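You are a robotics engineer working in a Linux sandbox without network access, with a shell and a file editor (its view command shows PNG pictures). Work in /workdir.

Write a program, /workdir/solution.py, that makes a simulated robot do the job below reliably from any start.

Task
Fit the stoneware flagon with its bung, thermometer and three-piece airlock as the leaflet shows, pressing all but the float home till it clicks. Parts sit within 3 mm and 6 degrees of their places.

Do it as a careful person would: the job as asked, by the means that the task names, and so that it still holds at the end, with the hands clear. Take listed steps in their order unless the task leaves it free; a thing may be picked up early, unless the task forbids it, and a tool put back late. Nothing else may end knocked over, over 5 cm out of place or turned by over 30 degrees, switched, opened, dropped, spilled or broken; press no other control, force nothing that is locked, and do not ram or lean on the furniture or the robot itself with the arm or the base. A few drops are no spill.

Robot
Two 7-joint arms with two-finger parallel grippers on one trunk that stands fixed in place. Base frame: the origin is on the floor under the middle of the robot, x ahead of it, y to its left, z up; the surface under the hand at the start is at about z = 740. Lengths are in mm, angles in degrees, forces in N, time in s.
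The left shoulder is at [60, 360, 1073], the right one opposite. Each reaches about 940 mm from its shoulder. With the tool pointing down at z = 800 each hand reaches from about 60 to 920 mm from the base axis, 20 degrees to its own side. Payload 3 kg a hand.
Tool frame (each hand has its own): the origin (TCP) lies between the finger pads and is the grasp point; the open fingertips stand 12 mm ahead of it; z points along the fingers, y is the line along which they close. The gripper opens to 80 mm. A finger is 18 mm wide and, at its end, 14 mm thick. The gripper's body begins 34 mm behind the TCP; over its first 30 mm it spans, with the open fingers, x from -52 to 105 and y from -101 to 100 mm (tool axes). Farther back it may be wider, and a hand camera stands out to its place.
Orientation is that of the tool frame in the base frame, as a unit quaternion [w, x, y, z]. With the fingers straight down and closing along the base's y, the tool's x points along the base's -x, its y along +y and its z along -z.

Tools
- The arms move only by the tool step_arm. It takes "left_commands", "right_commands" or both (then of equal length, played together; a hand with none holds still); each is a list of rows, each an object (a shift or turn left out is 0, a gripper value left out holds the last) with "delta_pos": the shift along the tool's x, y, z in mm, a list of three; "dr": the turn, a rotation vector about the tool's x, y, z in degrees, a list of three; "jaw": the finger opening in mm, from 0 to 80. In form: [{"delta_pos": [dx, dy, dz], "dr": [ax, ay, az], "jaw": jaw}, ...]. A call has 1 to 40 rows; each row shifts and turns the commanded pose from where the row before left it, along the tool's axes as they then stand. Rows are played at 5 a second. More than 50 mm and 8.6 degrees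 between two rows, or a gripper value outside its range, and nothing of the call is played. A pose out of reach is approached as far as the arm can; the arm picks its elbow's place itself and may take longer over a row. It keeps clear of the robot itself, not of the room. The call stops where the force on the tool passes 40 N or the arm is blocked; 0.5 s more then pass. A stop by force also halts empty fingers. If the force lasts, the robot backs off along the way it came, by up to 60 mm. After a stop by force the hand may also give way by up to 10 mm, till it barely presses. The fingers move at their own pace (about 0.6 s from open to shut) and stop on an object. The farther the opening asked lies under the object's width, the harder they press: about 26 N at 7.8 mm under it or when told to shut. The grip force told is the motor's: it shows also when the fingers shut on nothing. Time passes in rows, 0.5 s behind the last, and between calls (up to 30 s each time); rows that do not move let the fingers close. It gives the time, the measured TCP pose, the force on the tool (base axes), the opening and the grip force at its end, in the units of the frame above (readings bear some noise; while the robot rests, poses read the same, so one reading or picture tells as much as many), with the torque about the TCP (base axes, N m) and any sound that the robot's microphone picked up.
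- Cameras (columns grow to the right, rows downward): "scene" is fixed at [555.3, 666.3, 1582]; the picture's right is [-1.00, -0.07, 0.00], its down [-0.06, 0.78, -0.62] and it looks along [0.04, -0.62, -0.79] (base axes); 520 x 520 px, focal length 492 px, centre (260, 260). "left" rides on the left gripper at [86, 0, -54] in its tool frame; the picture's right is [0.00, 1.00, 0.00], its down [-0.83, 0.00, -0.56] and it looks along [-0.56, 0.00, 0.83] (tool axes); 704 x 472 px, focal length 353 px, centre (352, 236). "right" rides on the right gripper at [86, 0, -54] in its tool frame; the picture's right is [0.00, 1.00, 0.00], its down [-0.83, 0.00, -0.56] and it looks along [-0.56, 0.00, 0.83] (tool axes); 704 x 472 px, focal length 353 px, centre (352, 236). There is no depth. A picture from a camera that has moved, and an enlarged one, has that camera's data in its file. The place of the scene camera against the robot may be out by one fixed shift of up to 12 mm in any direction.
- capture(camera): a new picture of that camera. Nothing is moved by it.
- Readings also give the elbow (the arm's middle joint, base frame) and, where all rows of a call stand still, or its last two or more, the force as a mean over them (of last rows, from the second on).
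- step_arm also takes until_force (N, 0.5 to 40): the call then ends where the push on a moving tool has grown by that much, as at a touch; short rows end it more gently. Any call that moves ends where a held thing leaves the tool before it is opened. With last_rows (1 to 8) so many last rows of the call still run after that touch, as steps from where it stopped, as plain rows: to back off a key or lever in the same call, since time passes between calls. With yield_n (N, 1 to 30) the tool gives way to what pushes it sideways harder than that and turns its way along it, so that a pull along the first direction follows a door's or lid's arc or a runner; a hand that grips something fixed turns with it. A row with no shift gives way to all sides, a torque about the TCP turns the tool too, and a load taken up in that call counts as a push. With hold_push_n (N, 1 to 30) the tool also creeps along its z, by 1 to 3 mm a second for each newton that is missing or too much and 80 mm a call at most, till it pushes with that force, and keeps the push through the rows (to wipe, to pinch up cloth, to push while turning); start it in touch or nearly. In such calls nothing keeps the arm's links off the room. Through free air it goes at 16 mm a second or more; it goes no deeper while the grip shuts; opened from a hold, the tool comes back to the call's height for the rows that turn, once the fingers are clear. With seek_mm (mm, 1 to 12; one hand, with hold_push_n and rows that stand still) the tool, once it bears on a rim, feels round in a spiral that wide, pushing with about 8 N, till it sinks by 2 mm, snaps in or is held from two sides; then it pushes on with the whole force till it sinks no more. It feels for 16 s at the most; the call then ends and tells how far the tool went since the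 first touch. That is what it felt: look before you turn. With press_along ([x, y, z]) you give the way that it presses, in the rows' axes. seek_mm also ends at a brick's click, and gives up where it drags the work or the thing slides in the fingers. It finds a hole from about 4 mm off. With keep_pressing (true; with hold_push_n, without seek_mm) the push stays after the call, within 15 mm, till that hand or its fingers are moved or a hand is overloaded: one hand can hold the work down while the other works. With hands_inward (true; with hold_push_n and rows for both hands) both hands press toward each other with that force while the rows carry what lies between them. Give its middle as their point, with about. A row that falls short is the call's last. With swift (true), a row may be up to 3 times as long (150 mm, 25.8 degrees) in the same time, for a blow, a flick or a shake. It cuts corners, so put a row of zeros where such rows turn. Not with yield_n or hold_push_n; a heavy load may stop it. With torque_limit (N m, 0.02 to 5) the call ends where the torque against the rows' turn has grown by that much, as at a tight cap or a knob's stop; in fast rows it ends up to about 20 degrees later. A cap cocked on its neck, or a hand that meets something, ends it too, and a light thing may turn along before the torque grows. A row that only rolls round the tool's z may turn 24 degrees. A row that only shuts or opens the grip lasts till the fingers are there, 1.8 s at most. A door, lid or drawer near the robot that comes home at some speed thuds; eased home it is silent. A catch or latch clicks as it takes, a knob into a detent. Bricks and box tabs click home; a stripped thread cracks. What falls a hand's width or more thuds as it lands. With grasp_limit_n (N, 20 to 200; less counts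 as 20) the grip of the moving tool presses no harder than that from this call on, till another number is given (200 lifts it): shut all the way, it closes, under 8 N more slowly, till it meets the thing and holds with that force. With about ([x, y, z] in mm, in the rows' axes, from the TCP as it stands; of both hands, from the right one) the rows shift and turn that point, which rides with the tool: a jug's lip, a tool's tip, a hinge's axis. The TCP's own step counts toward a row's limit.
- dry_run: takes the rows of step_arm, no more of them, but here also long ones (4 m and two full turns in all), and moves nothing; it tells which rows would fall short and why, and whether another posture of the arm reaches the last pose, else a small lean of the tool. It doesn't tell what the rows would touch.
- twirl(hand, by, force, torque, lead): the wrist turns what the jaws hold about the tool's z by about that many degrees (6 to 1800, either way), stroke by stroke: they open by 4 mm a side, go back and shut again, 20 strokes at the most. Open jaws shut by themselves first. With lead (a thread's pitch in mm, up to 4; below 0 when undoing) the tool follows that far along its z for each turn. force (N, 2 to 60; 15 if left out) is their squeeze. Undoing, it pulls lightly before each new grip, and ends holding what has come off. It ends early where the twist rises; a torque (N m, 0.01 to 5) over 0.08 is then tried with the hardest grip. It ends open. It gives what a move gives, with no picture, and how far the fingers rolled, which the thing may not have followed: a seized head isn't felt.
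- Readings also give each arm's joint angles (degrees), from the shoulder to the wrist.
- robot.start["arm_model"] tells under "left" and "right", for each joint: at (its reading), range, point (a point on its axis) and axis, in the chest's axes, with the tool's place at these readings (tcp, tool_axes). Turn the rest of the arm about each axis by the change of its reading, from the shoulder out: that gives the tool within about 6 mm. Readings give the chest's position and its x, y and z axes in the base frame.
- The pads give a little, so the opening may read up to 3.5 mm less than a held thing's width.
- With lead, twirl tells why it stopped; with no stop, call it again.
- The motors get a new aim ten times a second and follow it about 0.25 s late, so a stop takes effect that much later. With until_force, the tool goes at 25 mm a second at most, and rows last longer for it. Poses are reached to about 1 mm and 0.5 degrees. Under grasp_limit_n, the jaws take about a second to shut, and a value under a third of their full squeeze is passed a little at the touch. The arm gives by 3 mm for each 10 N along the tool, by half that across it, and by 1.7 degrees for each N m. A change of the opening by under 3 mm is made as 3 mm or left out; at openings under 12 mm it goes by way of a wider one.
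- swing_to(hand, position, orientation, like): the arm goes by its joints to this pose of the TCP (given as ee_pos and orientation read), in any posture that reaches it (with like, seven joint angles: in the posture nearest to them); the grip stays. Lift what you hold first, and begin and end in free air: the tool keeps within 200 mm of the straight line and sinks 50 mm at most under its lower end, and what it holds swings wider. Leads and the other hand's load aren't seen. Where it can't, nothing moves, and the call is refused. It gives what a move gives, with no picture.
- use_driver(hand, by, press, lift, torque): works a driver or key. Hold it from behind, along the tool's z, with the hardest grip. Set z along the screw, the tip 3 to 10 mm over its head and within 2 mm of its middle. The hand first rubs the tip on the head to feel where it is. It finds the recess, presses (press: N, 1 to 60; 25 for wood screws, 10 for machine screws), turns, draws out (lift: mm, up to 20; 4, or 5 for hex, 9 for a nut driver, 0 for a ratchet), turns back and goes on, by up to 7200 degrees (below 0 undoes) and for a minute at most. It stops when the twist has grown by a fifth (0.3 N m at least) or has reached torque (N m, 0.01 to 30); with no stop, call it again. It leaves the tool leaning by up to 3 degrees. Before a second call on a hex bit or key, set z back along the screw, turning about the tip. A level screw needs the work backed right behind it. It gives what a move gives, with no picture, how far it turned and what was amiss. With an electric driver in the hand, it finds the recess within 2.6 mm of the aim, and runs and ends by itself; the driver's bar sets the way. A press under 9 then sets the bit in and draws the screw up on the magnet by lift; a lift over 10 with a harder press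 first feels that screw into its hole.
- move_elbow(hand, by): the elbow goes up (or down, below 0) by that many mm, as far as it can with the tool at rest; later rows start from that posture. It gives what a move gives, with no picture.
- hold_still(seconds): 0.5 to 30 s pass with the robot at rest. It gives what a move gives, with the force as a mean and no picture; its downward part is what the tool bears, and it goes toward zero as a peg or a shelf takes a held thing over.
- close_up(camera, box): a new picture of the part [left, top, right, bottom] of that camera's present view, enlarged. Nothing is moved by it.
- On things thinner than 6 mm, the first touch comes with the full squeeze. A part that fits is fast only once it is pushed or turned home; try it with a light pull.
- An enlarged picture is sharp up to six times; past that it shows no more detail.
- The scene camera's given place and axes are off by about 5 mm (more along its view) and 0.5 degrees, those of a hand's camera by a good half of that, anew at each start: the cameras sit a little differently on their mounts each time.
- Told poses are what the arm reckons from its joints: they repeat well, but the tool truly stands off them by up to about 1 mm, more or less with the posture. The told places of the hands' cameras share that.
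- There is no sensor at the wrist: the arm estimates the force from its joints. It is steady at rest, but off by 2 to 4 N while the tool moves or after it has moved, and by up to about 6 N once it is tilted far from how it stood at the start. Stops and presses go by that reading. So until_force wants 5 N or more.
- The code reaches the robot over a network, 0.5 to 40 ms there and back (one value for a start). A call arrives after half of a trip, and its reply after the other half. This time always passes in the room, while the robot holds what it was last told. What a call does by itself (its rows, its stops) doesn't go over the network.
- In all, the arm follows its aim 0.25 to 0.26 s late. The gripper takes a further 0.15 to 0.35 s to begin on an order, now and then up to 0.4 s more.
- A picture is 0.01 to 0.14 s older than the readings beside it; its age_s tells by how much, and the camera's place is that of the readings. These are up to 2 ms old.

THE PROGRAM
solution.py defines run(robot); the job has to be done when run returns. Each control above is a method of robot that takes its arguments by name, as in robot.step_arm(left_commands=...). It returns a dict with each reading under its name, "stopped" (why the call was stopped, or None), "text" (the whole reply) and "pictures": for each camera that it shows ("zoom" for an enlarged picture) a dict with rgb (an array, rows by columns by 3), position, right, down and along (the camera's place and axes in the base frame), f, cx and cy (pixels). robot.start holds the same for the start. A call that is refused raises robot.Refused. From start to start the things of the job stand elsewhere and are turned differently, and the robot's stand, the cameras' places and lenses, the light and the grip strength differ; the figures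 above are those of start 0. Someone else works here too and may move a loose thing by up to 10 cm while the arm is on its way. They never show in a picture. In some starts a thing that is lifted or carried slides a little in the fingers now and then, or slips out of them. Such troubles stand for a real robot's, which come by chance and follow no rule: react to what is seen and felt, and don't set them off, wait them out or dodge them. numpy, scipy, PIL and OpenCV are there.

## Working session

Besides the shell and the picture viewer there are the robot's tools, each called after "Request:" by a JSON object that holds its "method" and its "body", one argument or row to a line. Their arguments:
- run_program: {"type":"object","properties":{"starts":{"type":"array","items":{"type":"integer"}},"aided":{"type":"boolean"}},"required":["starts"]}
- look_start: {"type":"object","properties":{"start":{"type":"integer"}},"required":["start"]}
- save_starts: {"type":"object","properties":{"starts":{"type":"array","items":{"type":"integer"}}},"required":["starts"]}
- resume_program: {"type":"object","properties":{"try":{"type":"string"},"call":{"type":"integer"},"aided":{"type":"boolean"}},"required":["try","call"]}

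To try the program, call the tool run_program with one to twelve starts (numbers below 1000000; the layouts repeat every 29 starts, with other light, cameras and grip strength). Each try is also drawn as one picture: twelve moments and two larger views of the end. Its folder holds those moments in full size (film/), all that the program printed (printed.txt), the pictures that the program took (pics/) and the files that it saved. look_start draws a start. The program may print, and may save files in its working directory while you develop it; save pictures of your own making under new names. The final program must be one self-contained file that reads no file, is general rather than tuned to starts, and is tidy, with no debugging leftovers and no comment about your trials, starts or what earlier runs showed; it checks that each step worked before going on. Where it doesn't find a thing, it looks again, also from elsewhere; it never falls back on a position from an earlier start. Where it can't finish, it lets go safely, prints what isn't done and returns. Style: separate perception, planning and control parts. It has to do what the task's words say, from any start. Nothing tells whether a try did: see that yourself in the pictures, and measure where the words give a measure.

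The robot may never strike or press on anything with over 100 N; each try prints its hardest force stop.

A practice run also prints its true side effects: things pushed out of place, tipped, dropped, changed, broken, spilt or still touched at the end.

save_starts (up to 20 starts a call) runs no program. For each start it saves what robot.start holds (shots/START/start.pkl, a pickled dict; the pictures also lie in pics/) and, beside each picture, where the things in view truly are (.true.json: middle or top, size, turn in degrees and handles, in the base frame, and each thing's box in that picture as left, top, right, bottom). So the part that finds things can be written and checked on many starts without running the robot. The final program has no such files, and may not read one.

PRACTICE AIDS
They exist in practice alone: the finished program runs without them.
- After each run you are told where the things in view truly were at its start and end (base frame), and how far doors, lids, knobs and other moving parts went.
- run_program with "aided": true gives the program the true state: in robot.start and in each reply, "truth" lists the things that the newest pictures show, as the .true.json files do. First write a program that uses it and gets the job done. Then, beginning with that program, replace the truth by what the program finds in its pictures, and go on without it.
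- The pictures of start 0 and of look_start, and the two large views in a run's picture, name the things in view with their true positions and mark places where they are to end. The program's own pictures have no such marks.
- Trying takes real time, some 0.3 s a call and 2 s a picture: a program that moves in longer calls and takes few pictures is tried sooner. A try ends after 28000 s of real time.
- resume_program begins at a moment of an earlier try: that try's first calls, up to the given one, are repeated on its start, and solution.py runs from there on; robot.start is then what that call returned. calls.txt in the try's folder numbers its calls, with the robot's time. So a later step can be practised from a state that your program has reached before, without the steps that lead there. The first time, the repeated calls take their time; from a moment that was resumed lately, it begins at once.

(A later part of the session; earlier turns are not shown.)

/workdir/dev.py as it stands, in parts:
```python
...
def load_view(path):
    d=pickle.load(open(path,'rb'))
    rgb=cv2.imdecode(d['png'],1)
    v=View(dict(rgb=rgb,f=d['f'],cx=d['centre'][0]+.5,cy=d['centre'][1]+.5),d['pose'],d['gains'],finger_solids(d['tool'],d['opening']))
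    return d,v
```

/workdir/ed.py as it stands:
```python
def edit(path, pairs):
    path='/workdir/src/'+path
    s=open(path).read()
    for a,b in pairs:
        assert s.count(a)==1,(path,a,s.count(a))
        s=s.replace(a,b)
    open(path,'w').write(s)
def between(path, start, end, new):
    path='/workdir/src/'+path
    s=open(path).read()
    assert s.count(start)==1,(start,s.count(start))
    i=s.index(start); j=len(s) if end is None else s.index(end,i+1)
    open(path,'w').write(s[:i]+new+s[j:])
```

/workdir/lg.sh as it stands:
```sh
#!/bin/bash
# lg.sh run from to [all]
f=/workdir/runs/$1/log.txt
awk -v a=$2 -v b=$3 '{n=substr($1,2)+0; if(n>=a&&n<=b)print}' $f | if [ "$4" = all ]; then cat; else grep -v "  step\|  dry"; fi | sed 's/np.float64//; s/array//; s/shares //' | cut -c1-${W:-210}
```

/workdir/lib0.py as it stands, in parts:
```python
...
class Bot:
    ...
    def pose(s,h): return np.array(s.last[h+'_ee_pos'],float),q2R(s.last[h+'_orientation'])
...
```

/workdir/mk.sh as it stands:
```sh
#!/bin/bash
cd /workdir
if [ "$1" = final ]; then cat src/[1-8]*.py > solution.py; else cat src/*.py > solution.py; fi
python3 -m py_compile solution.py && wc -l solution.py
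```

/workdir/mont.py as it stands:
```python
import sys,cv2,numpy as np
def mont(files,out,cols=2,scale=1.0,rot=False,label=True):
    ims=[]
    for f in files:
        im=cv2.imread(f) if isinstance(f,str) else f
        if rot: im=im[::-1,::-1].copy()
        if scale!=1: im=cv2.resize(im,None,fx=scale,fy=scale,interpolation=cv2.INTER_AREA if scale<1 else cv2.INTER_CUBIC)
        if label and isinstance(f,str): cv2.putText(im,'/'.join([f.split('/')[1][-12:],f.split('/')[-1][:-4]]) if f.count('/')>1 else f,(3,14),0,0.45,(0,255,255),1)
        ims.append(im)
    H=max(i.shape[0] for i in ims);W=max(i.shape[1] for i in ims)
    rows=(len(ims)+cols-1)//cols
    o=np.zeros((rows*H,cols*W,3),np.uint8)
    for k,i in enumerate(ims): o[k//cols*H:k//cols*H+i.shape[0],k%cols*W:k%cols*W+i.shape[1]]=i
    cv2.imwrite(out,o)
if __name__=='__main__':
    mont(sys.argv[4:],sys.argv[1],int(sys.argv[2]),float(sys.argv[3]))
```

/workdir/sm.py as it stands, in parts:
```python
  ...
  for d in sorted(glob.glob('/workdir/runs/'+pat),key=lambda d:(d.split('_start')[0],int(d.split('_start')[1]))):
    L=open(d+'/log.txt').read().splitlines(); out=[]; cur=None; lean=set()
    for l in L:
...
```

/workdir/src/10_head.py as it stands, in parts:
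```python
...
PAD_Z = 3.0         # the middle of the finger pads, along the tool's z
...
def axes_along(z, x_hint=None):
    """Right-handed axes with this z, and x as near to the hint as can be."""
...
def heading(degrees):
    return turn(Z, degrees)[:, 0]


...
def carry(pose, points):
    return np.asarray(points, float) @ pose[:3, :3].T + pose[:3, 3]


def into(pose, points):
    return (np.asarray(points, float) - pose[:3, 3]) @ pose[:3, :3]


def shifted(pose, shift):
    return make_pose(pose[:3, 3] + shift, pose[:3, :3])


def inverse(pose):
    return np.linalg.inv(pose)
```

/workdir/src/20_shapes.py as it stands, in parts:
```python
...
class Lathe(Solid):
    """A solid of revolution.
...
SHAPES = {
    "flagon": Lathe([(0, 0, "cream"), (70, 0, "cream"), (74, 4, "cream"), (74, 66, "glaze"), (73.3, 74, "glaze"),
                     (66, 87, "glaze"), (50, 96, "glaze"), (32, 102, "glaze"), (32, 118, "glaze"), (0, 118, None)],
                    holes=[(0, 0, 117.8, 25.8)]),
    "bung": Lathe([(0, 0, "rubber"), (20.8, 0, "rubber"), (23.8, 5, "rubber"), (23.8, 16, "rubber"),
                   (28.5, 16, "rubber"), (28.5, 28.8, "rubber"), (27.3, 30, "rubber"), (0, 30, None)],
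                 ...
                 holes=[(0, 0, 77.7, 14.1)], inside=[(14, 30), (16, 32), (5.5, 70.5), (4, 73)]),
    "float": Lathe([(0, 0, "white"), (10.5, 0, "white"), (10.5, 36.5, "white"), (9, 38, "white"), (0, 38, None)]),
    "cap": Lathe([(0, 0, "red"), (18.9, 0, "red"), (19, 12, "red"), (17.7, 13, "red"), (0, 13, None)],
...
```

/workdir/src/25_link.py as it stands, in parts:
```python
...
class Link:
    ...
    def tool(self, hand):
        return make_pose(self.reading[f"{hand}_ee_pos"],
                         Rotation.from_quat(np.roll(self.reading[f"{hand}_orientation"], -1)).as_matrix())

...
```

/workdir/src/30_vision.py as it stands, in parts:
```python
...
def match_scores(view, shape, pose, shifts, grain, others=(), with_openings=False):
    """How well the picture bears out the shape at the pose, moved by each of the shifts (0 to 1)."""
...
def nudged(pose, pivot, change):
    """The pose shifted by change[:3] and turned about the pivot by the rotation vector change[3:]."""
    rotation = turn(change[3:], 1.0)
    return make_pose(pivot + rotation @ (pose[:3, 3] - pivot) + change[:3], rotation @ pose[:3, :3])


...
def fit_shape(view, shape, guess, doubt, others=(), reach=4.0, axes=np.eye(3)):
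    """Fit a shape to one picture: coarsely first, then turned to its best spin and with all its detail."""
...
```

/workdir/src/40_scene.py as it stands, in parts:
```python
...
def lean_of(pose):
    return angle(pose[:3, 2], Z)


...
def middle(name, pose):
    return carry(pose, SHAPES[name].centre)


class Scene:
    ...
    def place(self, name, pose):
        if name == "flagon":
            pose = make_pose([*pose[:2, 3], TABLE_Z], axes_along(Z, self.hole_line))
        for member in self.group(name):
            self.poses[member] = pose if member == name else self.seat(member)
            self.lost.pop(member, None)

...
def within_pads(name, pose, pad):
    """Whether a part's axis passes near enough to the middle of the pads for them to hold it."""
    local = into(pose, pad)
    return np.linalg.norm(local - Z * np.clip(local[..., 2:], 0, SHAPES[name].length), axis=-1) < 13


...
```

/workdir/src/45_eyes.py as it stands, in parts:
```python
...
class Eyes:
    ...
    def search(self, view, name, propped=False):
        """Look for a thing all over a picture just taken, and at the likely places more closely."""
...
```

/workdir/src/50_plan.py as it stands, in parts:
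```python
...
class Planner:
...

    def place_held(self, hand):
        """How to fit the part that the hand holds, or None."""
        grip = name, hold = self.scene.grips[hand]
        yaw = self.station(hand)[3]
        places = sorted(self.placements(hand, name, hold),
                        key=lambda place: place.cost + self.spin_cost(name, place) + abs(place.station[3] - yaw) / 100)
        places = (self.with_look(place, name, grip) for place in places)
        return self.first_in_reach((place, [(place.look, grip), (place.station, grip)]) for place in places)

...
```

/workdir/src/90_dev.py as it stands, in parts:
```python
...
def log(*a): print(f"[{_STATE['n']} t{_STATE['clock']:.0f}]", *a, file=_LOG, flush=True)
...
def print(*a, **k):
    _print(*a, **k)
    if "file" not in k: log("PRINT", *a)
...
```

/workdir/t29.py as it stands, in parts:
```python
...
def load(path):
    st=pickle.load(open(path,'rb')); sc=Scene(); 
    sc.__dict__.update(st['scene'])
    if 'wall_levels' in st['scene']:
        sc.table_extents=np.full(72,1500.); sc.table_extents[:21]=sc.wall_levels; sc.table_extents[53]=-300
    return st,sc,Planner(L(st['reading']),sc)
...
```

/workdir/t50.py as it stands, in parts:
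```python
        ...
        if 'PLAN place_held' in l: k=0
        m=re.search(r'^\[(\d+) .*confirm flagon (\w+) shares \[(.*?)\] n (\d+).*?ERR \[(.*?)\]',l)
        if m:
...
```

```bash
cd /workdir && python3 sm.py '042_*' | grep -v "h4 seat0.[6-9][0-9]* \(«All parts are fitted.»\)\?$\|h3 seat0.[6-9][0-9]* $\|h4 seat1.0" | cut -c1-230; cat > t52.py <<'EOF'
from dev import *
import re
rows=[]
for d in sorted(glob.glob('runs/0[34]*_*')):
    fs=sorted(glob.glob(d+'/v*.pkl')); seen=None; last=None; place=None
    for l in open(d+'/log.txt'):
        if 'ATTEMPT' in l: name=l.split()[-1]
        if 'place_held' in l and name=='float': place=re.search(r"'(\w)\w+', array\(\[(.*?)\]\).*'short', ([\d.]+)",l)
        m=re.search(r'^\[(\d+) .*find_at_seat float True.*off seat \[(.*?)\]',l)
        if m: seen=np.array(m[2].split(),float); n=int(m[1])
    if seen is None or place is None: continue
    t=pickle.load(open(f'{d}/v{n:04d}.pkl','rb'))['truth']
    if 'float' in t and 'cup' in t:
        o=np.subtract(t['float']['centre'],t['cup']['centre']); st=[float(x) for x in place[2].split(',')]
        fw=heading(st[3]); rows.append((np.hypot(*o[:2]),np.hypot(*seen[:2]),o@fw,o@np.cross(Z,fw),t['float']['tilt'],st[4],float(place[3])))
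a=np.array(rows); print(len(a)); print('true',np.sort(a[:,0]).round(1)); print('seen',np.sort(a[:,1]).round(1)); print('along',a[:,2].mean(),a[:,2].std(),'across',a[:,3].mean(),a[:,3].std(),'tilt',a[:,4].max())
EOF
timeout 200 python3 t52.py
```

```text
042_start89 
  cup@128 pick_to_fit:NONE move:r y53 t0 θ-90 place_held:NONE set_down:r y48 t-0 θ-90 
  float@207 fit:l y15 t0 θ0 place:l y30 t2 θ2 s17 h3 seat0.46 
042_start90 
  bung@40 fit:l y-90 t0 θ0 no-bung@51 «the bung is no longer under the fingers» 
  float@208 fit:l y0 t-15 θ-15 place:l y15 t-16 θ-16 s17 h3 seat1.0 
042_start91 
  bung@54 fit:l y15 t0 θ0 no-bung@66 «the bung is no longer under the fingers» 
042_start92 
042_start93 
  float@193 fit:l y-15 t0 θ0 place:l y-15 t2 θ2 s23 h3 seat0.5 
042_start95 ERR-search-cup@18=30 
  therm@78 fit:r y60 t-28 θ-28 «the thermometer slipped out of the fingers» 
  cup@157 pick_to_fit:NONE pick_to_move:NONE pick_to_fit:NONE pick_to_move:NONE sweep:r y14 t0 θarray([-6.9, 
042_start97 ERR-search-cup@36=29 
042_start102 
  cup@128 fit:r y-55 t30 θ-61 no-cup@139 «the cup is no longer under the fingers» 
042_start103 
  bung@29 fit:l y-30 t0 θ0 place:l y-60 t-0 θ0 SLID@52(0,6,-0°) place:l y-60 t-0 θ0 +snap h5 seat0.99 
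  therm@80 fit:r y30 t0 θ1 «the thermometer slipped out of the fingers» 
042_start104 
  bung@32 fit:l y-30 t0 θ0 place:l y-75 t0 θ0 hold0.59@60 +snap h5 seat0.98 
042_start105 
  bung@33 fit:l y-30 t0 θ0 no-bung@43 «the bung is no longer under the fingers» 
042_start106 
71
true [0.  0.  0.  0.  0.  0.  0.  1.  1.  1.  1.  1.  1.  1.  1.  1.  1.  1.  1.  1.  1.  1.  1.  1.  1.  1.  1.  1.4 1.4 1.4 1.4 1.4 1.4 1.4 1.4 1.4 1.4 1.4 1.4
 1.4 2.  2.  2.  2.  2.  2.  2.  2.  2.  2.  2.  2.  2.2 2.2 2.2 2.2 2.2 2.2 2.2 2.2 2.2 2.2 2.2 2.2 2.8 2.8 3.  3.  3.  3.  3.2]
seen [0.1 0.2 0.2 0.2 0.2 0.2 0.3 0.4 0.5 0.5 0.5 0.5 0.6 0.6 0.6 0.7 0.7 0.7 0.7 0.7 0.7 0.8 0.8 0.9 0.9 0.9 1.  1.1 1.1 1.1 1.1 1.1 1.2 1.3 1.3 1.3 1.3 1.4 1.4
 1.4 1.4 1.5 1.5 1.5 1.6 1.6 1.6 1.6 1.6 1.7 1.7 1.7 1.7 1.7 1.8 1.9 1.9 1.9 1.9 2.  2.1 2.2 2.2 2.2 2.3 2.3 2.6 2.6 2.6 2.8 2.8]
along 1.2257565590496315 1.0019500345424441 across 0.08585303443025576 0.7269798923168924 tilt 0.0
```

```bash
cd /workdir && cat > t53.py <<'EOF'
from dev import *
import re
rows=[]
for d in sorted(glob.glob('runs/0[34]*_*')):
    name=None; h=c=s=None
    for l in open(d+'/log.txt'):
        if 'ATTEMPT' in l: name=l.split()[-1]
        if name!='float': continue
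        n=int(l[1:].split()[0])
        if 'place_held' in l: place=re.search(r"'(\w)\w+', array\(\[(.*?)\]\).*'short', ([\d.]+)",l)
        if 'measure_hold float' in l: h=n
        if 'confirm flagon True' in l: c=n
        if 'find_at_seat float' in l and s is None: s=n
        if '  step' in l and s is None and h and float(re.search(r' w (\S+)',l)[1])<25: tcp=np.array(re.search(r'step \w \d+ \[(.*?)\]',l)[1].split(),float)
    if not(h and c and s): continue
    H,C,S=(pickle.load(open(f'{d}/v{n:04d}.pkl','rb')) for n in (h,c,s))
    if not all(k in S['truth'] for k in('float','cup')) or 'float' not in H['truth']: continue
    st=[float(x) for x in place[2].split(',')]; fw=heading(st[3]); T=lambda V,k:np.array(V['truth'][k]['centre'],float)
    holderr=(middle('float',H['fit'])-T(H,'float'))@fw; cuperr=(middle('cup',C['poses']['cup'])-T(S,'cup'))@fw
    lean=np.degrees(H['fit'][:3,2]@fw)
    rows.append((st[4],float(place[3]),holderr,lean,H['truth']['float']['tilt'],cuperr,(T(S,'float')-T(S,'cup'))@fw,(middle('float',S['fit'])-middle('cup',S['poses']['cup']))@fw))
a=np.array(rows); print('tilt short holderr lean truelean cuperr final seen'); print(a.mean(0),a.std(0)); print(np.corrcoef(a.T)[6])
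for lo,hi in((-40,-20),(-20,-8),(-8,8),(8,50)): b=a[(a[:,0]>lo)&(a[:,0]<=hi)]; print(lo,hi,len(b),b.mean(0))
print(a[a[:,6]>2.3])
EOF
timeout 200 python3 t53.py; n=$(grep -m1 "ATTEMPT float" runs/042_start106/log.txt | sed 's/^\[\([0-9]*\).*/\1/'); ./lg.sh 042_start106 $((n+14)) $((n+45)) | sed 's/ J \[.*el \[[^]]*\]//; s/\[0\.[0-9, .]*\] n/n/' | cut -c1-200
```

```text
tilt short holderr lean truelean cuperr final seen
[-1.99 17.09 -0.14  0.02  1.31  0.35  1.23  0.95] [9.43 1.47 0.57 0.65 0.64 0.58 1.   0.87]
[ 0.32  0.06 -0.26  0.01  0.32  0.22  1.    0.66]
-40 -20 3 [-28.4   17.22  -0.64   0.     1.33  -0.1    0.32   0.4 ]
-20 -8 14 [-14.71  17.22   0.25   0.01   0.86   0.6    0.79   0.44]
-8 8 49 [ 1.77 17.14 -0.22  0.03  1.49  0.3   1.36  1.15]
8 50 5 [12.66 16.24 -0.19 -0.04  0.8   0.35  1.65  0.79]
[[ 1.4  17.22 -0.46  0.51  2.    0.72  2.9   1.78]
 [ 2.3  17.22 -1.12  0.11  2.    0.38  3.    2.84]
 [ 1.7  17.22 -0.    0.05  1.    0.95  2.9   2.51]
 [ 1.5  17.22 -0.38 -0.2   1.    0.31  2.45  1.85]
 [ 1.6  17.22  0.16  0.4   2.    1.71  3.    1.16]
 [ 1.7  17.22 -0.3   0.51  3.    1.04  3.    1.71]]
[203 t232] confirm float True n 193 [586.2 188.4 759.2] ERR [ 1.2 -0.6  0.2] tilt 0.0/0 
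[207 t236] measure_hold float True n 136 [583.6 188.2 790.2] ERR [-0.4 -0.8  1.2] tilt 1.4/0 pad [-2.6  0.5 34. ] tip [ 1.6 -0.1 37. ] tilt 1.7 roll -0.0
[209 t236] PLAN place_held ('left',) ((10.9), 'left', ([698.5, -20.3, 935.2,   0. ,   1.7]), 'theta', 2, 'short', 17.22) 1.2s
[212 t243]   move_elbow l [27 63  6 30 -4 88 30]
[214 t243] confirm flagon True n 421 [707.6 -24.1 799. ] ERR [ 0.6 -1.1  0. ] tilt 0.0/0 holes -12.0 true -12.0 ERR [ 0.6 -1.   0. ] tilt 0.0/0
[215 t243] measure_hold float True n 136 [749.7 -20.7 980.6] ERR [-0.3 -0.7  1.6] tilt 1.5/1 pad [-3.   0.6 33.6] tip [ 1.4 -0.2 36.7] tilt 2.8 roll 0.0
[217 t245] confirm flagon True n 291 [707.8 -24.2 799. ] ERR [ 0.8 -1.2  0. ] tilt 0.0/0 holes -12.2 true -12.0 ERR [ 0.7 -1.2  0. ] tilt 0.0/0
[218 t245] measure_hold float True n 134 [696.7 -21.6 961.5] ERR [-0.3 -0.6  1.5] tilt 0.7/3 pad [-2.7  0.6 33.5] tip [ 1.3 -0.2 36.6] tilt 2.3 roll 0.1
[222 t251] SUNK 23.1
[223 t252] forget float
[226 t256]   move_elbow l [27 63  6 29 -4 89 29]
[228 t258] find_at_seat float True n 180 [697.8 -21.3 900. ] ERR [-0.2 -0.3  0. ] tilt 0.0/0 off seat [1.7 0.4 0. ]
[228 t258] ATTEMPT cap
[231 t264] PLAN pick_to_fit ('cap', False) ((1.7), 'right', ([505.8,  79.9, 753.5,  30. ,   0. ]), 'theta', 0, 'short', 0) 1.1s
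```

```bash
cd /workdir && python3 mont.py v/m.png 2 1.0 runs/042_start106/o0207_float.jpg runs/042_start106/o0218_float.jpg runs/042_start106/o0228_float.jpg runs/042_start106/o0203_float.jpg
```

```text
(no output)
```

View /workdir/v/m.png

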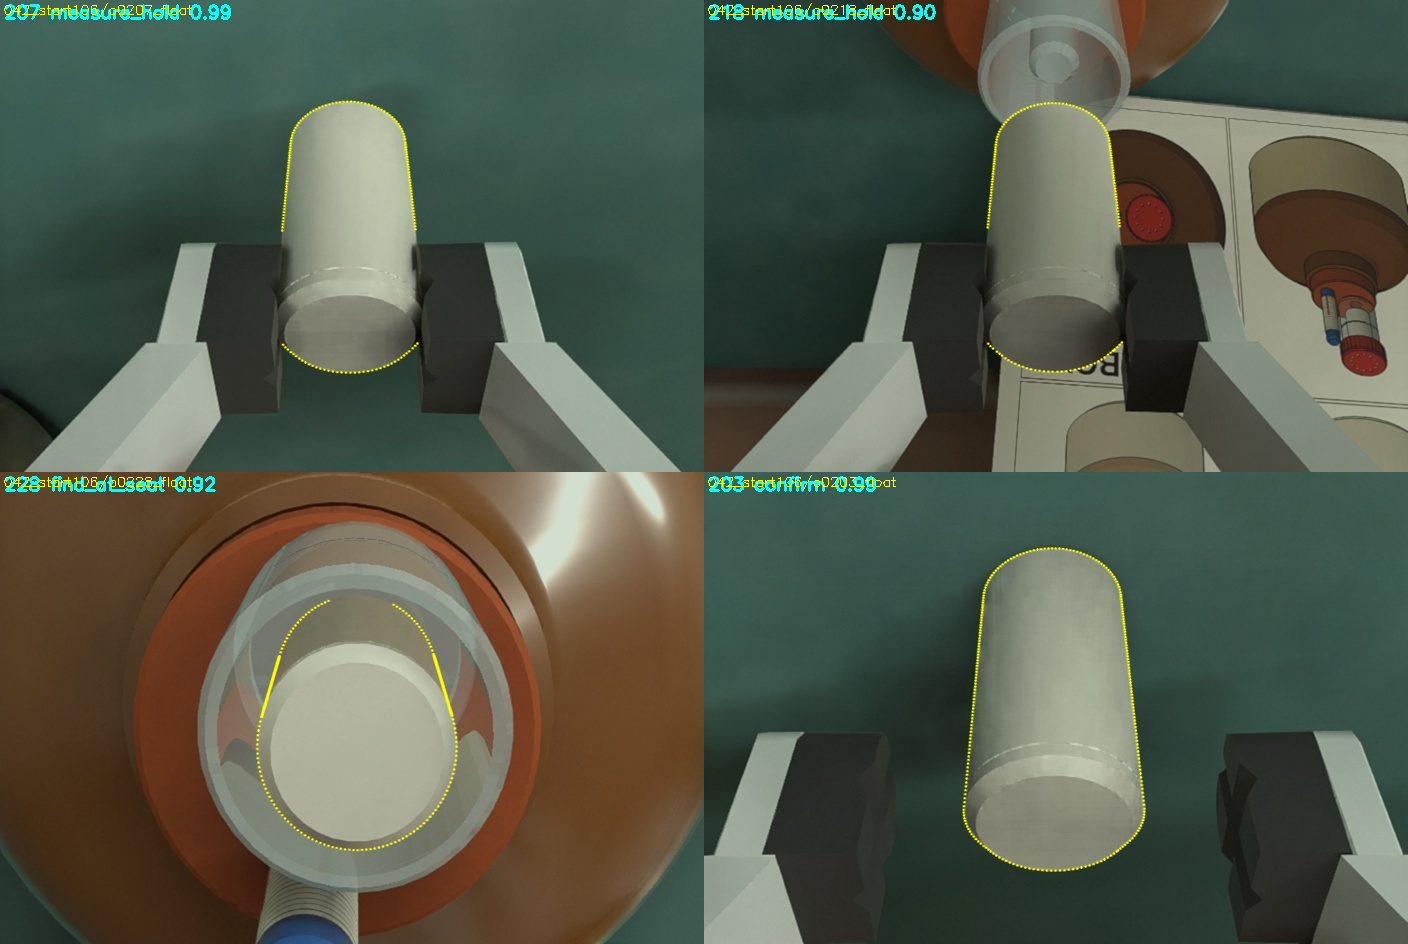

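```bash
cd /workdir && cat > t54.py <<'EOF'
from dev import *
import re
out=[]
for d in sorted(glob.glob('runs/0[34]*_*')):
    for l in open(d+'/log.txt'):
        if 'find_at_seat float True' in l:
            D,v=load_view(f"{d}/v{int(l[1:].split()[0]):04d}.pkl"); P=D['poses']
            oth=lambda but:[(SHAPES[k],p) for k,p in P.items() if k not in but]
            c=fit_shape(v,SHAPES['cup'],P['cup'],(2,2,.05,.05,.05,10),oth(['cup']),2.0)
            o=(D['fit'][:3,3]-c.pose[:3,3])[:2]; t=D['truth']
            tr=np.hypot(*np.subtract(t['float']['centre'],t['cup']['centre'])[:2]) if 'float' in t and 'cup' in t else np.nan
            out.append((np.hypot(*o),tr,c.share,float(re.search(r'shares \[(.*?)\]',l)[1].split(',')[0])))
a=np.array(sorted(out)); print(a[:,0].round(1)); print(a[-12:])
EOF
timeout 280 python3 t54.py
```

```text
[0.1 0.1 0.1 0.3 0.3 0.4 0.4 0.4 0.5 0.5 0.6 0.6 0.7 0.7 0.8 0.8 0.8 0.8 0.8 0.8 0.9 0.9 0.9 0.9 0.9 0.9 0.9 1.  1.  1.1 1.1 1.1 1.1 1.2 1.2 1.2 1.2 1.2 1.3
 1.4 1.4 1.5 1.5 1.6 1.6 1.7 1.7 1.7 1.7 1.8 1.8 1.8 1.8 1.9 1.9 2.  2.  2.  2.1 2.1 2.2 2.2 2.2 2.2 2.2 2.2 2.2 2.2 2.3 2.4 2.5 2.6 3.4 5.4]
[[2.19 3.   0.66 0.73]
 [2.19 2.24 0.79 0.87]
 [2.2  3.   0.71 0.92]
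 [2.21 2.   0.75 0.93]
 [2.22 2.83 0.8  0.9 ]
 [2.23 2.   0.72 0.73]
 [2.33 2.   0.75 0.96]
 [2.4  2.24 0.74 0.88]
 [2.46 3.16 0.73 0.84]
 [2.64 1.   0.82 1.  ]
 [3.43 1.41 0.78 0.97]
 [5.36 1.   0.73 0.89]]
```

```bash
cd /workdir && cat > t55.py <<'EOF'
from dev import *
views=[]
for d in sorted(glob.glob('runs/0[34]*_*'))[-40:]:
    for l in open(d+'/log.txt'):
        if 'measure_hold float' in l:
            D,v=load_view(f"{d}/v{int(l[1:].split()[0]):04d}.pkl")
            if D['truth'].get('float',{}).get('tilt')==0: views.append((D,v))
            break
print(len(views))
for R,L,c in ((10.5,38,1.5),(10.5,38,1.0),(10.5,38,2),(10.4,38,1.5),(10.6,38,1.5),(10.7,38,1.5),(10.5,37.5,1.5),(10.5,38.5,1.5)):
    sh=Lathe([(0,0,'white'),(R,0,'white'),(R,L-c,'white'),(R-c,L,'white'),(0,L,None)]); r=[]
    for D,v in views:
        cl=D['tool'][:3,1]; fw=np.cross(cl,Z); g=D['guess']
        f=fit_shape(v,sh,g,(0.5,4,4,8,1.5,8),[],3.0,axes_along(g[:3,2],cl))
        e=carry(f.pose,Z*19)-D['truth']['float']['centre']
        r.append((np.degrees(f.pose[:3,2]@fw),e@fw,e[2],f.share,np.degrees(np.arctan2(D['tool'][2,0],-D['tool'][2,2]))))
    r=np.array(r); m=r[:,4]<-8; print(R,L,c,'lean,fw,z,share',r[~m].mean(0)[:4],r[~m].std(0)[:3],'| t-15',r[m].mean(0)[:3])
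EOF
timeout 280 python3 t55.py
```

```text
38
10.5 38 1.5 lean,fw,z,share [-1.19 -0.33  0.33  0.97] [0.26 0.52 0.5 ] | t-15 [-0.1   0.31  0.3 ]
10.5 38 1.0 lean,fw,z,share [-2.45 -0.47  0.13  0.97] [0.41 0.53 0.49] | t-15 [-0.59  0.41  0.12]
10.5 38 2 lean,fw,z,share [ 0.   -0.22  0.56  0.97] [0.23 0.52 0.49] | t-15 [0.41 0.15 0.51]
10.4 38 1.5 lean,fw,z,share [-2.22 -1.21  1.02  0.95] [0.4  0.54 0.49] | t-15 [ 0.29 -0.1   0.51]
10.6 38 1.5 lean,fw,z,share [-0.17  0.52 -0.32  0.98] [0.2  0.52 0.51] | t-15 [0.17 0.83 0.06]
10.7 38 1.5 lean,fw,z,share [ 0.85  1.35 -0.96  0.98] [0.26 0.51 0.54] | t-15 [-0.3   1.19 -0.1 ]
10.5 37.5 1.5 lean,fw,z,share [ 0.3  -0.25  0.68  0.97] [0.21 0.51 0.49] | t-15 [ 0.01 -0.34  0.87]
10.5 38.5 1.5 lean,fw,z,share [-2.63 -0.44  0.03  0.96] [0.47 0.54 0.49] | t-15 [ 0.41  1.04 -0.28]
```

```bash
cd /workdir && python3 - <<'EOF'
from ed import *
edit('20_shapes.py',[("""Lathe([(0, 0, "white"), (10.5, 0, "white"), (10.5, 36.5, "white"), (9, 38, "white"), (0, 38, None)]),""",
"""Lathe([(0, 0, "white"), (10.53, 0, "white"), (10.53, 36.2, "white"), (9, 37.7, "white"),
                    (0, 37.7, None)]),""")])
EOF
./mk.sh
```

```text
2132 solution.py
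```

Request:
{"method": "run_program", "body": {
  "starts": [118,122,131,135],
  "aided": true
}}

```text
start 118: the program ran to its end; ended at 363 s after 290 calls; force stops 0; side effects: none; picture: runs/043_start118/film.png
truly, at the start (base frame, mm): stoneware flagon middle [604.0, 107.0, 799.0], turned -111.0 degrees; airlock float middle [679.0, 246.0, 759.0], turned -51.0 degrees; two-hole bung middle [641.0, 317.0, 755.0], turned 18.0 degrees; thermometer middle [626.0, -114.0, 800.0], turned -77.0 degrees; airlock cup middle [746.0, -91.0, 756.0], turned -38.0 degrees; airlock cap middle [565.0, 418.0, 747.0], turned 9.0 degrees; oak block middle [617.0, -78.0, 758.0], turned -77.0 degrees
truly, at the end (base frame, mm): stoneware flagon middle [604.0, 107.0, 799.0], turned -111.0 degrees; airlock float middle [593.0, 100.0, 900.0], turned -52.0 degrees; two-hole bung middle [604.0, 107.0, 857.0], turned 33.0 degrees; thermometer middle [618.0, 116.0, 863.0], turned -78.0 degrees; airlock cup middle [594.0, 100.0, 883.0], turned -163.0 degrees; airlock cap middle [594.0, 100.0, 919.0], turned 9.0 degrees
All parts are fitted.

start 122: the program ran to its end; ended at 370 s after 310 calls; force stops 0; side effects: none; picture: runs/043_start122/film.png
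truly, at the start (base frame, mm): stoneware flagon middle [567.0, 175.0, 799.0], turned 150.0 degrees; airlock float middle [660.0, -37.0, 759.0], turned 81.0 degrees; two-hole bung middle [747.0, 267.0, 755.0], turned 58.0 degrees; thermometer middle [649.0, -295.0, 800.0], turned -111.0 degrees; airlock cup middle [560.0, -68.0, 756.0], turned -106.0 degrees; airlock cap middle [690.0, -147.0, 747.0], turned -159.0 degrees; leaflet middle [913.0, 250.0, 873.0], turned -89.0 degrees
truly, at the end (base frame, mm): stoneware flagon middle [568.0, 175.0, 799.0], turned 152.0 degrees; airlock float middle [556.0, 175.0, 900.0], turned 97.0 degrees; two-hole bung middle [568.0, 175.0, 857.0], turned 0.0 degrees; thermometer middle [585.0, 175.0, 863.0], turned -116.0 degrees; airlock cup middle [556.0, 175.0, 883.0], turned -157.0 degrees; airlock cap middle [556.0, 175.0, 919.0], turned 170.0 degrees
thermometer: the thermometer slipped out of the fingers
All parts are fitted.

start 131: the program ran to its end; ended at 362 s after 292 calls; force stops 0; side effects: none; picture: runs/043_start131/film.png
truly, at the start (base frame, mm): stoneware flagon middle [739.0, 117.0, 799.0], turned -10.0 degrees; airlock float middle [570.0, 275.0, 759.0], turned -30.0 degrees; two-hole bung middle [487.0, 89.0, 755.0], turned -112.0 degrees; thermometer middle [722.0, -130.0, 800.0], turned -95.0 degrees; airlock cup middle [625.0, -145.0, 756.0], turned -145.0 degrees; airlock cap middle [516.0, 421.0, 747.0], turned 99.0 degrees; oak block middle [724.0, -93.0, 758.0], turned -95.0 degrees; leaflet middle [835.0, 442.0, 873.0], turned -98.0 degrees
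truly, at the end (base frame, mm): stoneware flagon middle [740.0, 116.0, 799.0], turned -10.0 degrees; airlock float middle [728.0, 122.0, 900.0], turned -31.0 degrees; two-hole bung middle [740.0, 116.0, 857.0], turned -19.0 degrees; thermometer middle [756.0, 110.0, 863.0], turned -95.0 degrees; airlock cup middle [728.0, 120.0, 883.0], turned 180.0 degrees; airlock cap middle [728.0, 120.0, 919.0], turned 86.0 degrees
All parts are fitted.

start 135: the program ran to its end; ended at 324 s after 279 calls; force stops 0; side effects: none; picture: runs/043_start135/film.png
truly, at the start (base frame, mm): stoneware flagon middle [708.0, -23.0, 799.0], turned -108.0 degrees; airlock float middle [585.0, 189.0, 759.0], turned 58.0 degrees; two-hole bung middle [561.0, -74.0, 755.0], turned 4.0 degrees; thermometer middle [708.0, -244.0, 800.0], turned -66.0 degrees; airlock cup middle [571.0, -187.0, 756.0], turned -122.0 degrees; airlock cap middle [506.0, 81.0, 747.0], turned -134.0 degrees; oak block middle [693.0, -210.0, 758.0], turned -66.0 degrees
truly, at the end (base frame, mm): stoneware flagon middle [707.0, -23.0, 799.0], turned -108.0 degrees; airlock float middle [697.0, -21.0, 900.0], turned 58.0 degrees; two-hole bung middle [707.0, -23.0, 857.0], turned -11.0 degrees; thermometer middle [724.0, -26.0, 863.0], turned -63.0 degrees; airlock cup middle [695.0, -21.0, 883.0], turned 179.0 degrees; airlock cap middle [695.0, -21.0, 919.0], turned -164.0 degrees
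All parts are fitted.
```

```bash
cd /workdir && grep -h "measure_hold float\|find_at_seat float" runs/043_*/log.txt | sed 's/\[0\.[0-9, .]*\] n/n/' | cut -c1-190; python3 sm.py 043_start122 | cut -c1-200; rm -rf src_bak5; cp -r src src_bak5; ./mk.sh final; awk 'length>120' solution.py; grep -n "open(\|pickle\|import os\|truth\|start[0-9]\|trial\b.*run" solution.py; tail -25 solution.py; ls resume.pkl script.py 2>&1
```

```text
[223 t284] measure_hold float True shares n 137 [678.8 247.8 788.2] ERR [-0.2  0.8 -0.8] tilt 0.3/0 pad [-0.5 -0.2 34.8] tip [-0.5 -0.2 37.8] tilt -0.1 roll 0.3
[230 t290] measure_hold float True shares n 134 [647.  115.4 979.7] ERR [ 0.   1.4 -0.3] tilt 0.3/0 pad [-0.6 -0.3 34.6] tip [-0.6 -0.1 37.6] tilt -0.1 roll 0.4
[233 t292] measure_hold float True shares n 135 [593.3 101.2 960.9] ERR [ 0.3  1.2 -1.1] tilt 0.3/0 pad [-0.5 -0.4 35. ] tip [-0.6  0.1 38. ] tilt -0.1 roll 0.3
[243 t305] find_at_seat float True shares n 165 [592.8 101.1 899.8] ERR [-0.2  0.1 -0.2] tilt 0.0/0 off seat [-0.2  0.3 -0. ]
[241 t289] measure_hold float True shares n 137 [660.3 -36.7 788.4] ERR [ 0.3 -0.7  0.4] tilt 0.7/0 pad [-0.7  0.4 34.9] tip [ 1.2  0.  37.9] tilt -0.6 roll 0.2
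[248 t295] measure_hold float True shares n 136 [608.6 175.5 980.2] ERR [ 0.6 -0.5  0.2] tilt 0.5/1 pad [-0.8  0.2 35. ] tip [ 1.3 -0.1 38. ] tilt -0.9 roll 0.2
[251 t297] measure_hold float True shares n 139 [555.7 175.5 960.9] ERR [-0.3 -0.5 -0.1] tilt 0.2/1 pad [-1.3  0.6 35.2] tip [ 1.9  0.1 38.1] tilt -0.7 roll 0.2
[261 t310] find_at_seat float True shares n 166 [556.2 174.9 899.9] ERR [ 0.2 -0.1 -0.1] tilt 0.0/0 off seat [0.4 0.2 0. ]
[224 t279] measure_hold float True shares n 133 [570.  275.1 789.5] ERR [-0.   0.1  0.5] tilt 0.4/0 pad [-1.2  0.2 34.3] tip [ 1.6 -0.  37.3] tilt -0.5 roll -0.1
[231 t286] measure_hold float True shares n 133 [780.2 106.4 981.5] ERR [0.2 0.4 0.5] tilt 0.4/1 pad [-1.   0.4 34.5] tip [ 1.3  0.3 37.4] tilt -0.3 roll -0.3
[234 t288] measure_hold float True shares n 132 [728.4 120.4 960.6] ERR [0.4 0.4 0.6] tilt 0.5/1 pad [-1.1  0.4 34. ] tip [ 1.3  0.2 37. ] tilt -0.2 roll -0.2
[244 t301] find_at_seat float True shares n 158 [727.9 120.5 899.8] ERR [-1.1  0.5 -0.2] tilt 0.0/0 off seat [-0.9  0.4 -0. ]
[208 t233] measure_hold float True shares n 135 [585.7 189.2 788.6] ERR [ 0.7 -0.8 -0.4] tilt 0.2/0 pad [ 0.2  0.1 34.6] tip [-0.3 -0.2 37.6] tilt 0.8 roll 0.1
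[216 t244] measure_hold float True shares n 135 [747.3 -35.3 979.4] ERR [ 0.3 -0.3  0.4] tilt 0.3/0 pad [ 0.2  0.1 34.8] tip [-0.2 -0.2 37.8] tilt 0.7 roll 0.1
[219 t246] measure_hold float True shares n 169 [691.5 -19.5 964.7] ERR [-4.5  1.5  3.7] tilt 9.4/0 pad [ 6.5 -1.9 30.4] tip [ 1.4 -0.1 34.1] tilt 10.0 roll 1.1
[231 t263] find_at_seat float True shares n 170 [696.9 -21.5 899.8] ERR [-1.1 -0.5 -0.2] tilt 0.0/0 off seat [ 0.8 -0.2 -0. ]
043_start122 
  bung@43 fit:l y0 t0 θ0 place:l y-60 t-1 θ-1 +snap h4 seat0.89 
  therm@92 fit:r y75 t-15 θ-13 «the thermometer slipped out of the fingers» 
  therm@109 h0 seat0.07 fit:r y-15 t0 θ1 place:r y-15 t1 θ1 +snap h4 seat0.8 
  cup@169 fit:r y-17 t30 θ-61 place:r y0 t-60 θ-60 +snap h4 seat0.63 
  float@222 fit:l y-15 t0 θ0 place:l y0 t-1 θ-1 s17 h3 seat0.95 
  cap@261 fit:r y45 t0 θ0 place:r y15 t0 θ0 +snap h4 seat0.96 «All parts are fitted.»
2003 solution.py
        """Put down whatever is held, and take both hands away."""
        for hand in HANDS:
            try:
                if hand in self.scene.grips:
                    self.set_down(hand)
                self.arms.park(hand)
            except Setback as setback:
                print(setback)

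    def run(self):
        for hand in HANDS:
            self.arms.move(hand, PARKING[hand])
        try:
            self.survey(list(LOOKS))
        except Setback as setback:
            print(setback)
        done = list(itertools.takewhile(self.fit, PARTS))
        self.finish()
        print("All parts are fitted." if len(done) == len(PARTS) else "Not fitted: " + ", ".join(PARTS[len(done):]))


def run(robot):
    Job(robot).run()


ls: cannot access 'resume.pkl': No such file or directory
ls: cannot access 'script.py': No such file or directory
```

```bash
cd /workdir && grep "^\[219 " runs/043_start135/log.txt | cut -c1-150; ./lg.sh 043_start135 220 228 | sed 's/ J \[.*el \[[^]]*\]//' | cut -c1-200; python3 mont.py v/m.png 2 1.0 runs/043_start135/o0216_float.jpg runs/043_start135/o0219_float.jpg; cat t41.py
```

```text
[219 t246] measure_hold float True shares [0.59, 0.59, 0.41, 0.44, 0.58, 0.46, 0.38, 0.62] n 169 [691.5 -19.5 964.7] ERR [-4.5  1.5  3.7] tilt 9.4/0 p
[223 t253] SUNK 19.2
[224 t254] forget float
from dev import *
import sys
from multiprocessing import Pool
F=[]
for f in sorted(glob.glob('runs/03[01]*/v*.pkl'))+sorted(glob.glob('runs/02[34]*/v*.pkl')):
    d=pickle.load(open(f,'rb'))
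    if d['method']=='measure_hold' and d['name'] in sys.argv[1].split(',') and d['name'] in d['truth']: F.append(f)
    if d['method']=='find_at_seat' and d['name']=='float' and 'seat' in sys.argv[1]: F.append(f)
F=[f for f in F if '030_start17' not in f]
def one(f):
    d,v=load_view(f); name=d['name']; others=[(SHAPES[k],p) for k,p in d['poses'].items() if k!=name]
    if d['method']=='find_at_seat':
        fit=fit_shape(v,SHAPES[name],d['guess'],(1.5,1.5,.1,.1,.1,10),others,3.0)
    else:
        if name=='bung': v.screens=finger_solids(d['tool'],d['opening']/min(1,(d['opening']+1)/57))
        fit=fit_held(v,name,d['tool'],d['guess'],others)
    t=d['truth'].get(name)
    if not t: return f,name,d['method'],fit.share,0,0,0
    return f,name,d['method'],fit.share,np.abs(middle(name,fit.pose)-t['centre']).max(),abs(lean_of(fit.pose)-t['tilt']),np.abs(middle(name,d['fit'])-t['centre']).max()
print(len(F))
with Pool(2) as p: R=p.map(one,F)
for r in R:
    if r[3]<0.55 or r[4]>2.2 or r[5]>4: print(r[0][5:],r[1],r[2][:4],np.round(r[3:],2))
```

View /workdir/v/m.png

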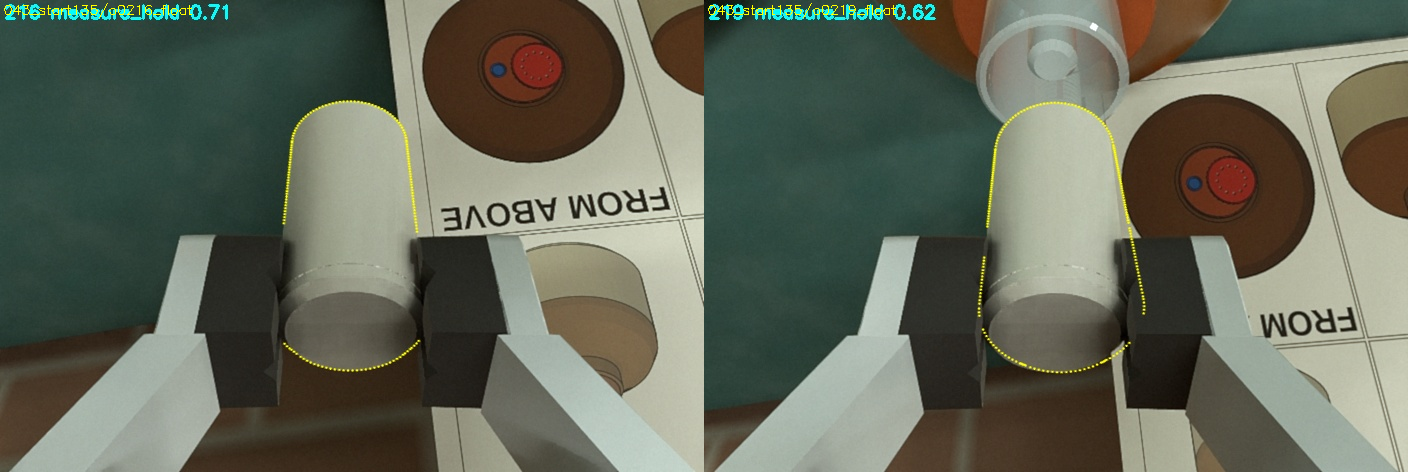

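```bash
cd /workdir && python3 - <<'EOF'
import re,glob,numpy as np,pickle
from dev import *
R={}
for d in sorted(glob.glob('runs/0[34]*_*')):
    for l in open(d+'/log.txt'):
        m=re.search(r'^\[(\d+) .*measure_hold (\w+) True.*ERR \[(.*?)\] tilt (\S+)/(\S+)',l)
        if m:
            D=pickle.load(open(f'{d}/v{int(m[1]):04d}.pkl','rb')); h=inverse(D['tool'])@D['fit']
            y=carry(h,Z*into(h,Z*PAD_Z)[2])[1]; e=np.abs(np.array(m[3].split(),float)).max(); dt=abs(float(m[4])-float(m[5]))
            R.setdefault(m[2],[]).append(abs(y))
            if abs(y)>1.0 or e>2.5 or dt>4: print(d[5:],m[1],m[2],round(y,1),e,round(dt,1))
for k,v in R.items(): print(k,len(v),np.percentile(v,[50,95,99,100]))
EOF
```

```text
030_start10 251 cap -0.2 7.4 3.6
030_start10 258 cap 0.2 6.5 2.8
030_start10 262 cap 0.7 8.1 2.5
030_start10 268 cap 0.4 10.7 5.7
030_start11 113 thermometer -0.2 3.2 3.1
030_start16 274 cap 0.5 2.9 1.3
030_start16 310 cap 0.3 1.9 12.2
030_start16 342 cap -0.1 2.4 9.7
030_start16 375 cap -0.1 1.8 12.3
030_start19 219 float -1.3 1.0 14.2
031_start14 127 thermometer 0.3 1.3 10.1
031_start15 127 thermometer 0.5 0.8 9.5
031_start16 324 cap -0.3 0.9 179.4
031_start16 369 cap 0.1 0.6 176.9
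031_start16 416 cap -0.2 0.8 177.6
031_start16 464 cap -0.1 0.4 178.0
031_start17 106 thermometer -1.5 12.3 21.0
031_start17 128 thermometer -1.6 11.7 11.9
036_start42 121 thermometer -0.2 2.6 3.9
036_start44 124 thermometer -0.3 1.7 4.6
038_start72 57 bung -1.0 1.5 1.6
038_start77 234 float -0.8 1.5 7.2
042_start95 138 thermometer 1.1 5.2 10.5
043_start135 100 thermometer -0.3 2.5 4.2
043_start135 122 thermometer 0.2 2.1 4.5
043_start135 219 float 0.5 4.5 9.4
bung 310 [0.21 0.63 0.94 1.01]
thermometer 319 [0.17 0.46 0.69 1.65]
cup 318 [0.18 0.46 0.56 0.78]
float 230 [0.18 0.53 0.77 1.32]
cap 324 [0.16 0.5  0.56 0.73]
```

```bash
cd /workdir && cat > t56.py <<'EOF'
from dev import *
from multiprocessing import Pool
import re
F=[]
for d in sorted(glob.glob('runs/03[3-9]_*')+glob.glob('runs/04*')+['runs/030_start19','runs/031_start14','runs/031_start15','runs/031_start17']):
    for l in open(d+'/log.txt'):
        m=re.search(r'^\[(\d+) .*measure_hold (float|thermometer|cup) .*ERR',l)
        if m: F.append(f'{d}/v{int(m[1]):04d}.pkl')
def one(f):
    d,view=load_view(f); name=d['name']; others=[(SHAPES[k],p) for k,p in d['poses'].items() if k!=name]; tool=d['tool']; expected=d['guess']
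    shape, closing, pad = SHAPES[name], tool[:3, 1], carry(tool, Z * PAD_Z)
    slides = np.arange(-24, 25, 2.0)
    shifts = np.array([[x, 0, z] for x in slides for z in slides]) @ tool[:3, :3].T
    guesses = []
    for swing in range(-84, 85, 6):
        pose = nudged(expected, pad, np.append(np.zeros(3), swing * closing))
        scores = match_scores(view, shape, pose, shifts, 1.5, others + view.screens, not shape.spin_period)
        scores = scores * within_pads(name, pose, pad - shifts)
        guesses.append((scores.max(), shifted(pose, shifts[scores.argmax()])))
    guesses.sort(key=lambda pair: -pair[0])
    ff=lambda pose,doubt=(0.5,4,4,8,1.5,8),reach=3.0: fit_shape(view, shape, pose, doubt, others, reach, axes_along(pose[:3, 2], closing))
    fits=[ff(expected,reach=1.0),ff(expected)]+[x for x in (ff(p) for _,p in guesses[:6]) if within_pads(name,x.pose,pad)]
    t=d['truth'][name]
    err=lambda p:(np.abs(middle(name,p)-t['centre']).max(),abs(lean_of(p)-t['tilt']))
    return f,name,[(x.share,x.count,*err(x.pose)) for x in fits],err(expected)
with Pool(2) as p: R=p.map(one,F,chunksize=8)
pickle.dump(R,open('/tmp/held.pkl','wb')); print(len(R))
EOF
OMP_NUM_THREADS=1 OPENBLAS_NUM_THREADS=1 timeout 3000 python3 t56.py
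```

```text
742
```

```bash
cd /workdir && cat > t57.py <<'EOF'
import pickle,numpy as np
R=pickle.load(open('/tmp/held.pkl','rb'))
sup=lambda f:f[1]*(f[0]-.3)
better=lambda a,b,m=.05:b if sup(b)>sup(a)+m*b[1] else a
both=lambda a,b,m:b if sup(b)>sup(a)+.05*b[1] and b[0]>a[0]+m else a
def now(F):
    st=F[1]; sl=max(F[2:],key=sup,default=st); return better(st,sl) if sl[0]>.6 or st[0]<.4 else st
def v2(m,first):
    def rule(F):
        st=both(F[0],F[1],m) if first else F[1]; sl=max(F[2:],key=sup,default=st); return both(st,sl,m) if sl[0]>.6 or st[0]<.4 else st
    return rule
for tag,rule in (('now',now),('share+.05',v2(.05,0)),('share+.1',v2(.1,0)),('near .05',v2(.05,1)),('near .1',v2(.1,1))):
    out=[(f[5:-4],n[:5],np.round(rule(F),1).tolist()) for f,n,F,e in R if rule(F)[2]>2.6 or rule(F)[3]>4.5]
    print(tag,{n:np.round(np.mean([rule(F)[2:] for f,k,F,e in R if k==n],0),2).tolist() for n in('float','cup','thermometer')})
    for o in out: print('   ',o)
for f,n,F,e in R:
    if now(F)[2]>2.6 or now(F)[3]>4.5: print(f[5:-4],np.round(e,1),np.round(F[:2],2).tolist(),np.round(max(F[2:],key=sup),2))
EOF
python3 t57.py
```

```text
now {'float': [0.7, 0.53], 'cup': [0.71, 0.45], 'thermometer': [0.8, 0.57]}
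    ('030_start19/v0219', 'float', [0.5, 155.0, 0.6, 10.4])
    ('031_start17/v0268', 'therm', [0.8, 134.0, 5.7, 5.3])
    ('036_start42/v0121', 'therm', [0.8, 136.0, 2.6, 3.9])
    ('036_start44/v0124', 'therm', [0.8, 138.0, 1.7, 4.6])
    ('038_start77/v0234', 'float', [0.5, 141.0, 1.4, 8.4])
    ('042_start95/v0138', 'therm', [0.6, 70.0, 5.2, 10.5])
    ('043_start135/v0122', 'therm', [0.8, 66.0, 2.1, 4.5])
    ('043_start135/v0219', 'float', [0.6, 177.0, 4.5, 9.4])
share+.05 {'float': [0.71, 0.55], 'cup': [0.71, 0.45], 'thermometer': [0.8, 0.57]}
    ('030_start19/v0219', 'float', [0.5, 155.0, 0.6, 10.4])
    ('031_start17/v0268', 'therm', [0.8, 134.0, 5.7, 5.3])
    ('036_start42/v0121', 'therm', [0.8, 136.0, 2.6, 3.9])
    ('036_start44/v0124', 'therm', [0.8, 138.0, 1.7, 4.6])
    ('037_start65/v0211', 'float', [0.9, 157.0, 1.4, 4.5])
    ('038_start77/v0234', 'float', [0.5, 141.0, 1.4, 8.4])
    ('042_start95/v0138', 'therm', [0.6, 70.0, 5.2, 10.5])
    ('043_start135/v0122', 'therm', [0.8, 66.0, 2.1, 4.5])
    ('043_start135/v0219', 'float', [0.6, 177.0, 4.5, 9.4])
share+.1 {'float': [0.71, 0.55], 'cup': [0.71, 0.45], 'thermometer': [0.79, 0.57]}
    ('030_start19/v0219', 'float', [0.5, 155.0, 0.6, 10.4])
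    ('036_start42/v0121', 'therm', [0.8, 136.0, 2.6, 3.9])
    ('036_start44/v0124', 'therm', [0.8, 138.0, 1.7, 4.6])
    ('037_start65/v0211', 'float', [0.9, 157.0, 1.4, 4.5])
    ('038_start77/v0234', 'float', [0.5, 141.0, 1.4, 8.4])
    ('042_start95/v0138', 'therm', [0.6, 70.0, 5.2, 10.5])
    ('043_start135/v0219', 'float', [0.6, 177.0, 4.5, 9.4])
near .05 {'float': [0.68, 0.4], 'cup': [0.71, 0.45], 'thermometer': [0.77, 0.5]}
    ('031_start17/v0268', 'therm', [0.8, 134.0, 5.7, 5.3])
    ('036_start44/v0124', 'therm', [0.8, 138.0, 1.7, 4.6])
near .1 {'float': [0.68, 0.4], 'cup': [0.71, 0.45], 'thermometer': [0.77, 0.54]}
    ('036_start42/v0128', 'therm', [0.6, 137.0, 2.5, 5.8])
    ('036_start44/v0124', 'therm', [0.8, 138.0, 1.7, 4.6])
030_start19/v0219 [0.6 0.6] [[0.78, 139.0, 0.64, 0.12], [0.5, 155.0, 0.63, 10.45]] [  0.51 154.     1.39  52.71]
031_start17/v0268 [1.5 0.6] [[0.58, 134.0, 1.42, 1.38], [0.74, 133.0, 2.13, 2.02]] [  0.8  134.     5.68   5.31]
036_start42/v0121 [1.  0.2] [[0.86, 138.0, 0.93, 0.28], [0.78, 136.0, 2.64, 3.95]] [  0.79 136.     2.66   3.97]
036_start44/v0124 [1.1 2. ] [[0.76, 138.0, 1.68, 4.62], [0.77, 138.0, 1.68, 4.63]] [  0.8  141.     1.15   0.95]
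038_start77/v0234 [1.5 0.7] [[0.73, 139.0, 0.72, 0.32], [0.51, 141.0, 1.42, 8.39]] [  0.48 157.     0.76  45.57]
042_start95/v0138 [0.7 0.1] [[0.7, 79.0, 0.05, 0.16], [0.56, 70.0, 5.16, 10.47]] [ 0.55 75.    5.04  8.4 ]
043_start135/v0122 [0.6 0.4] [[0.75, 64.0, 1.97, 4.09], [0.73, 64.0, 1.96, 4.06]] [ 0.79 66.    2.09  4.52]
043_start135/v0219 [0.2 0.2] [[0.83, 136.0, 0.23, 0.19], [0.59, 177.0, 4.49, 9.44]] [  0.59 179.     4.57   9.65]
```

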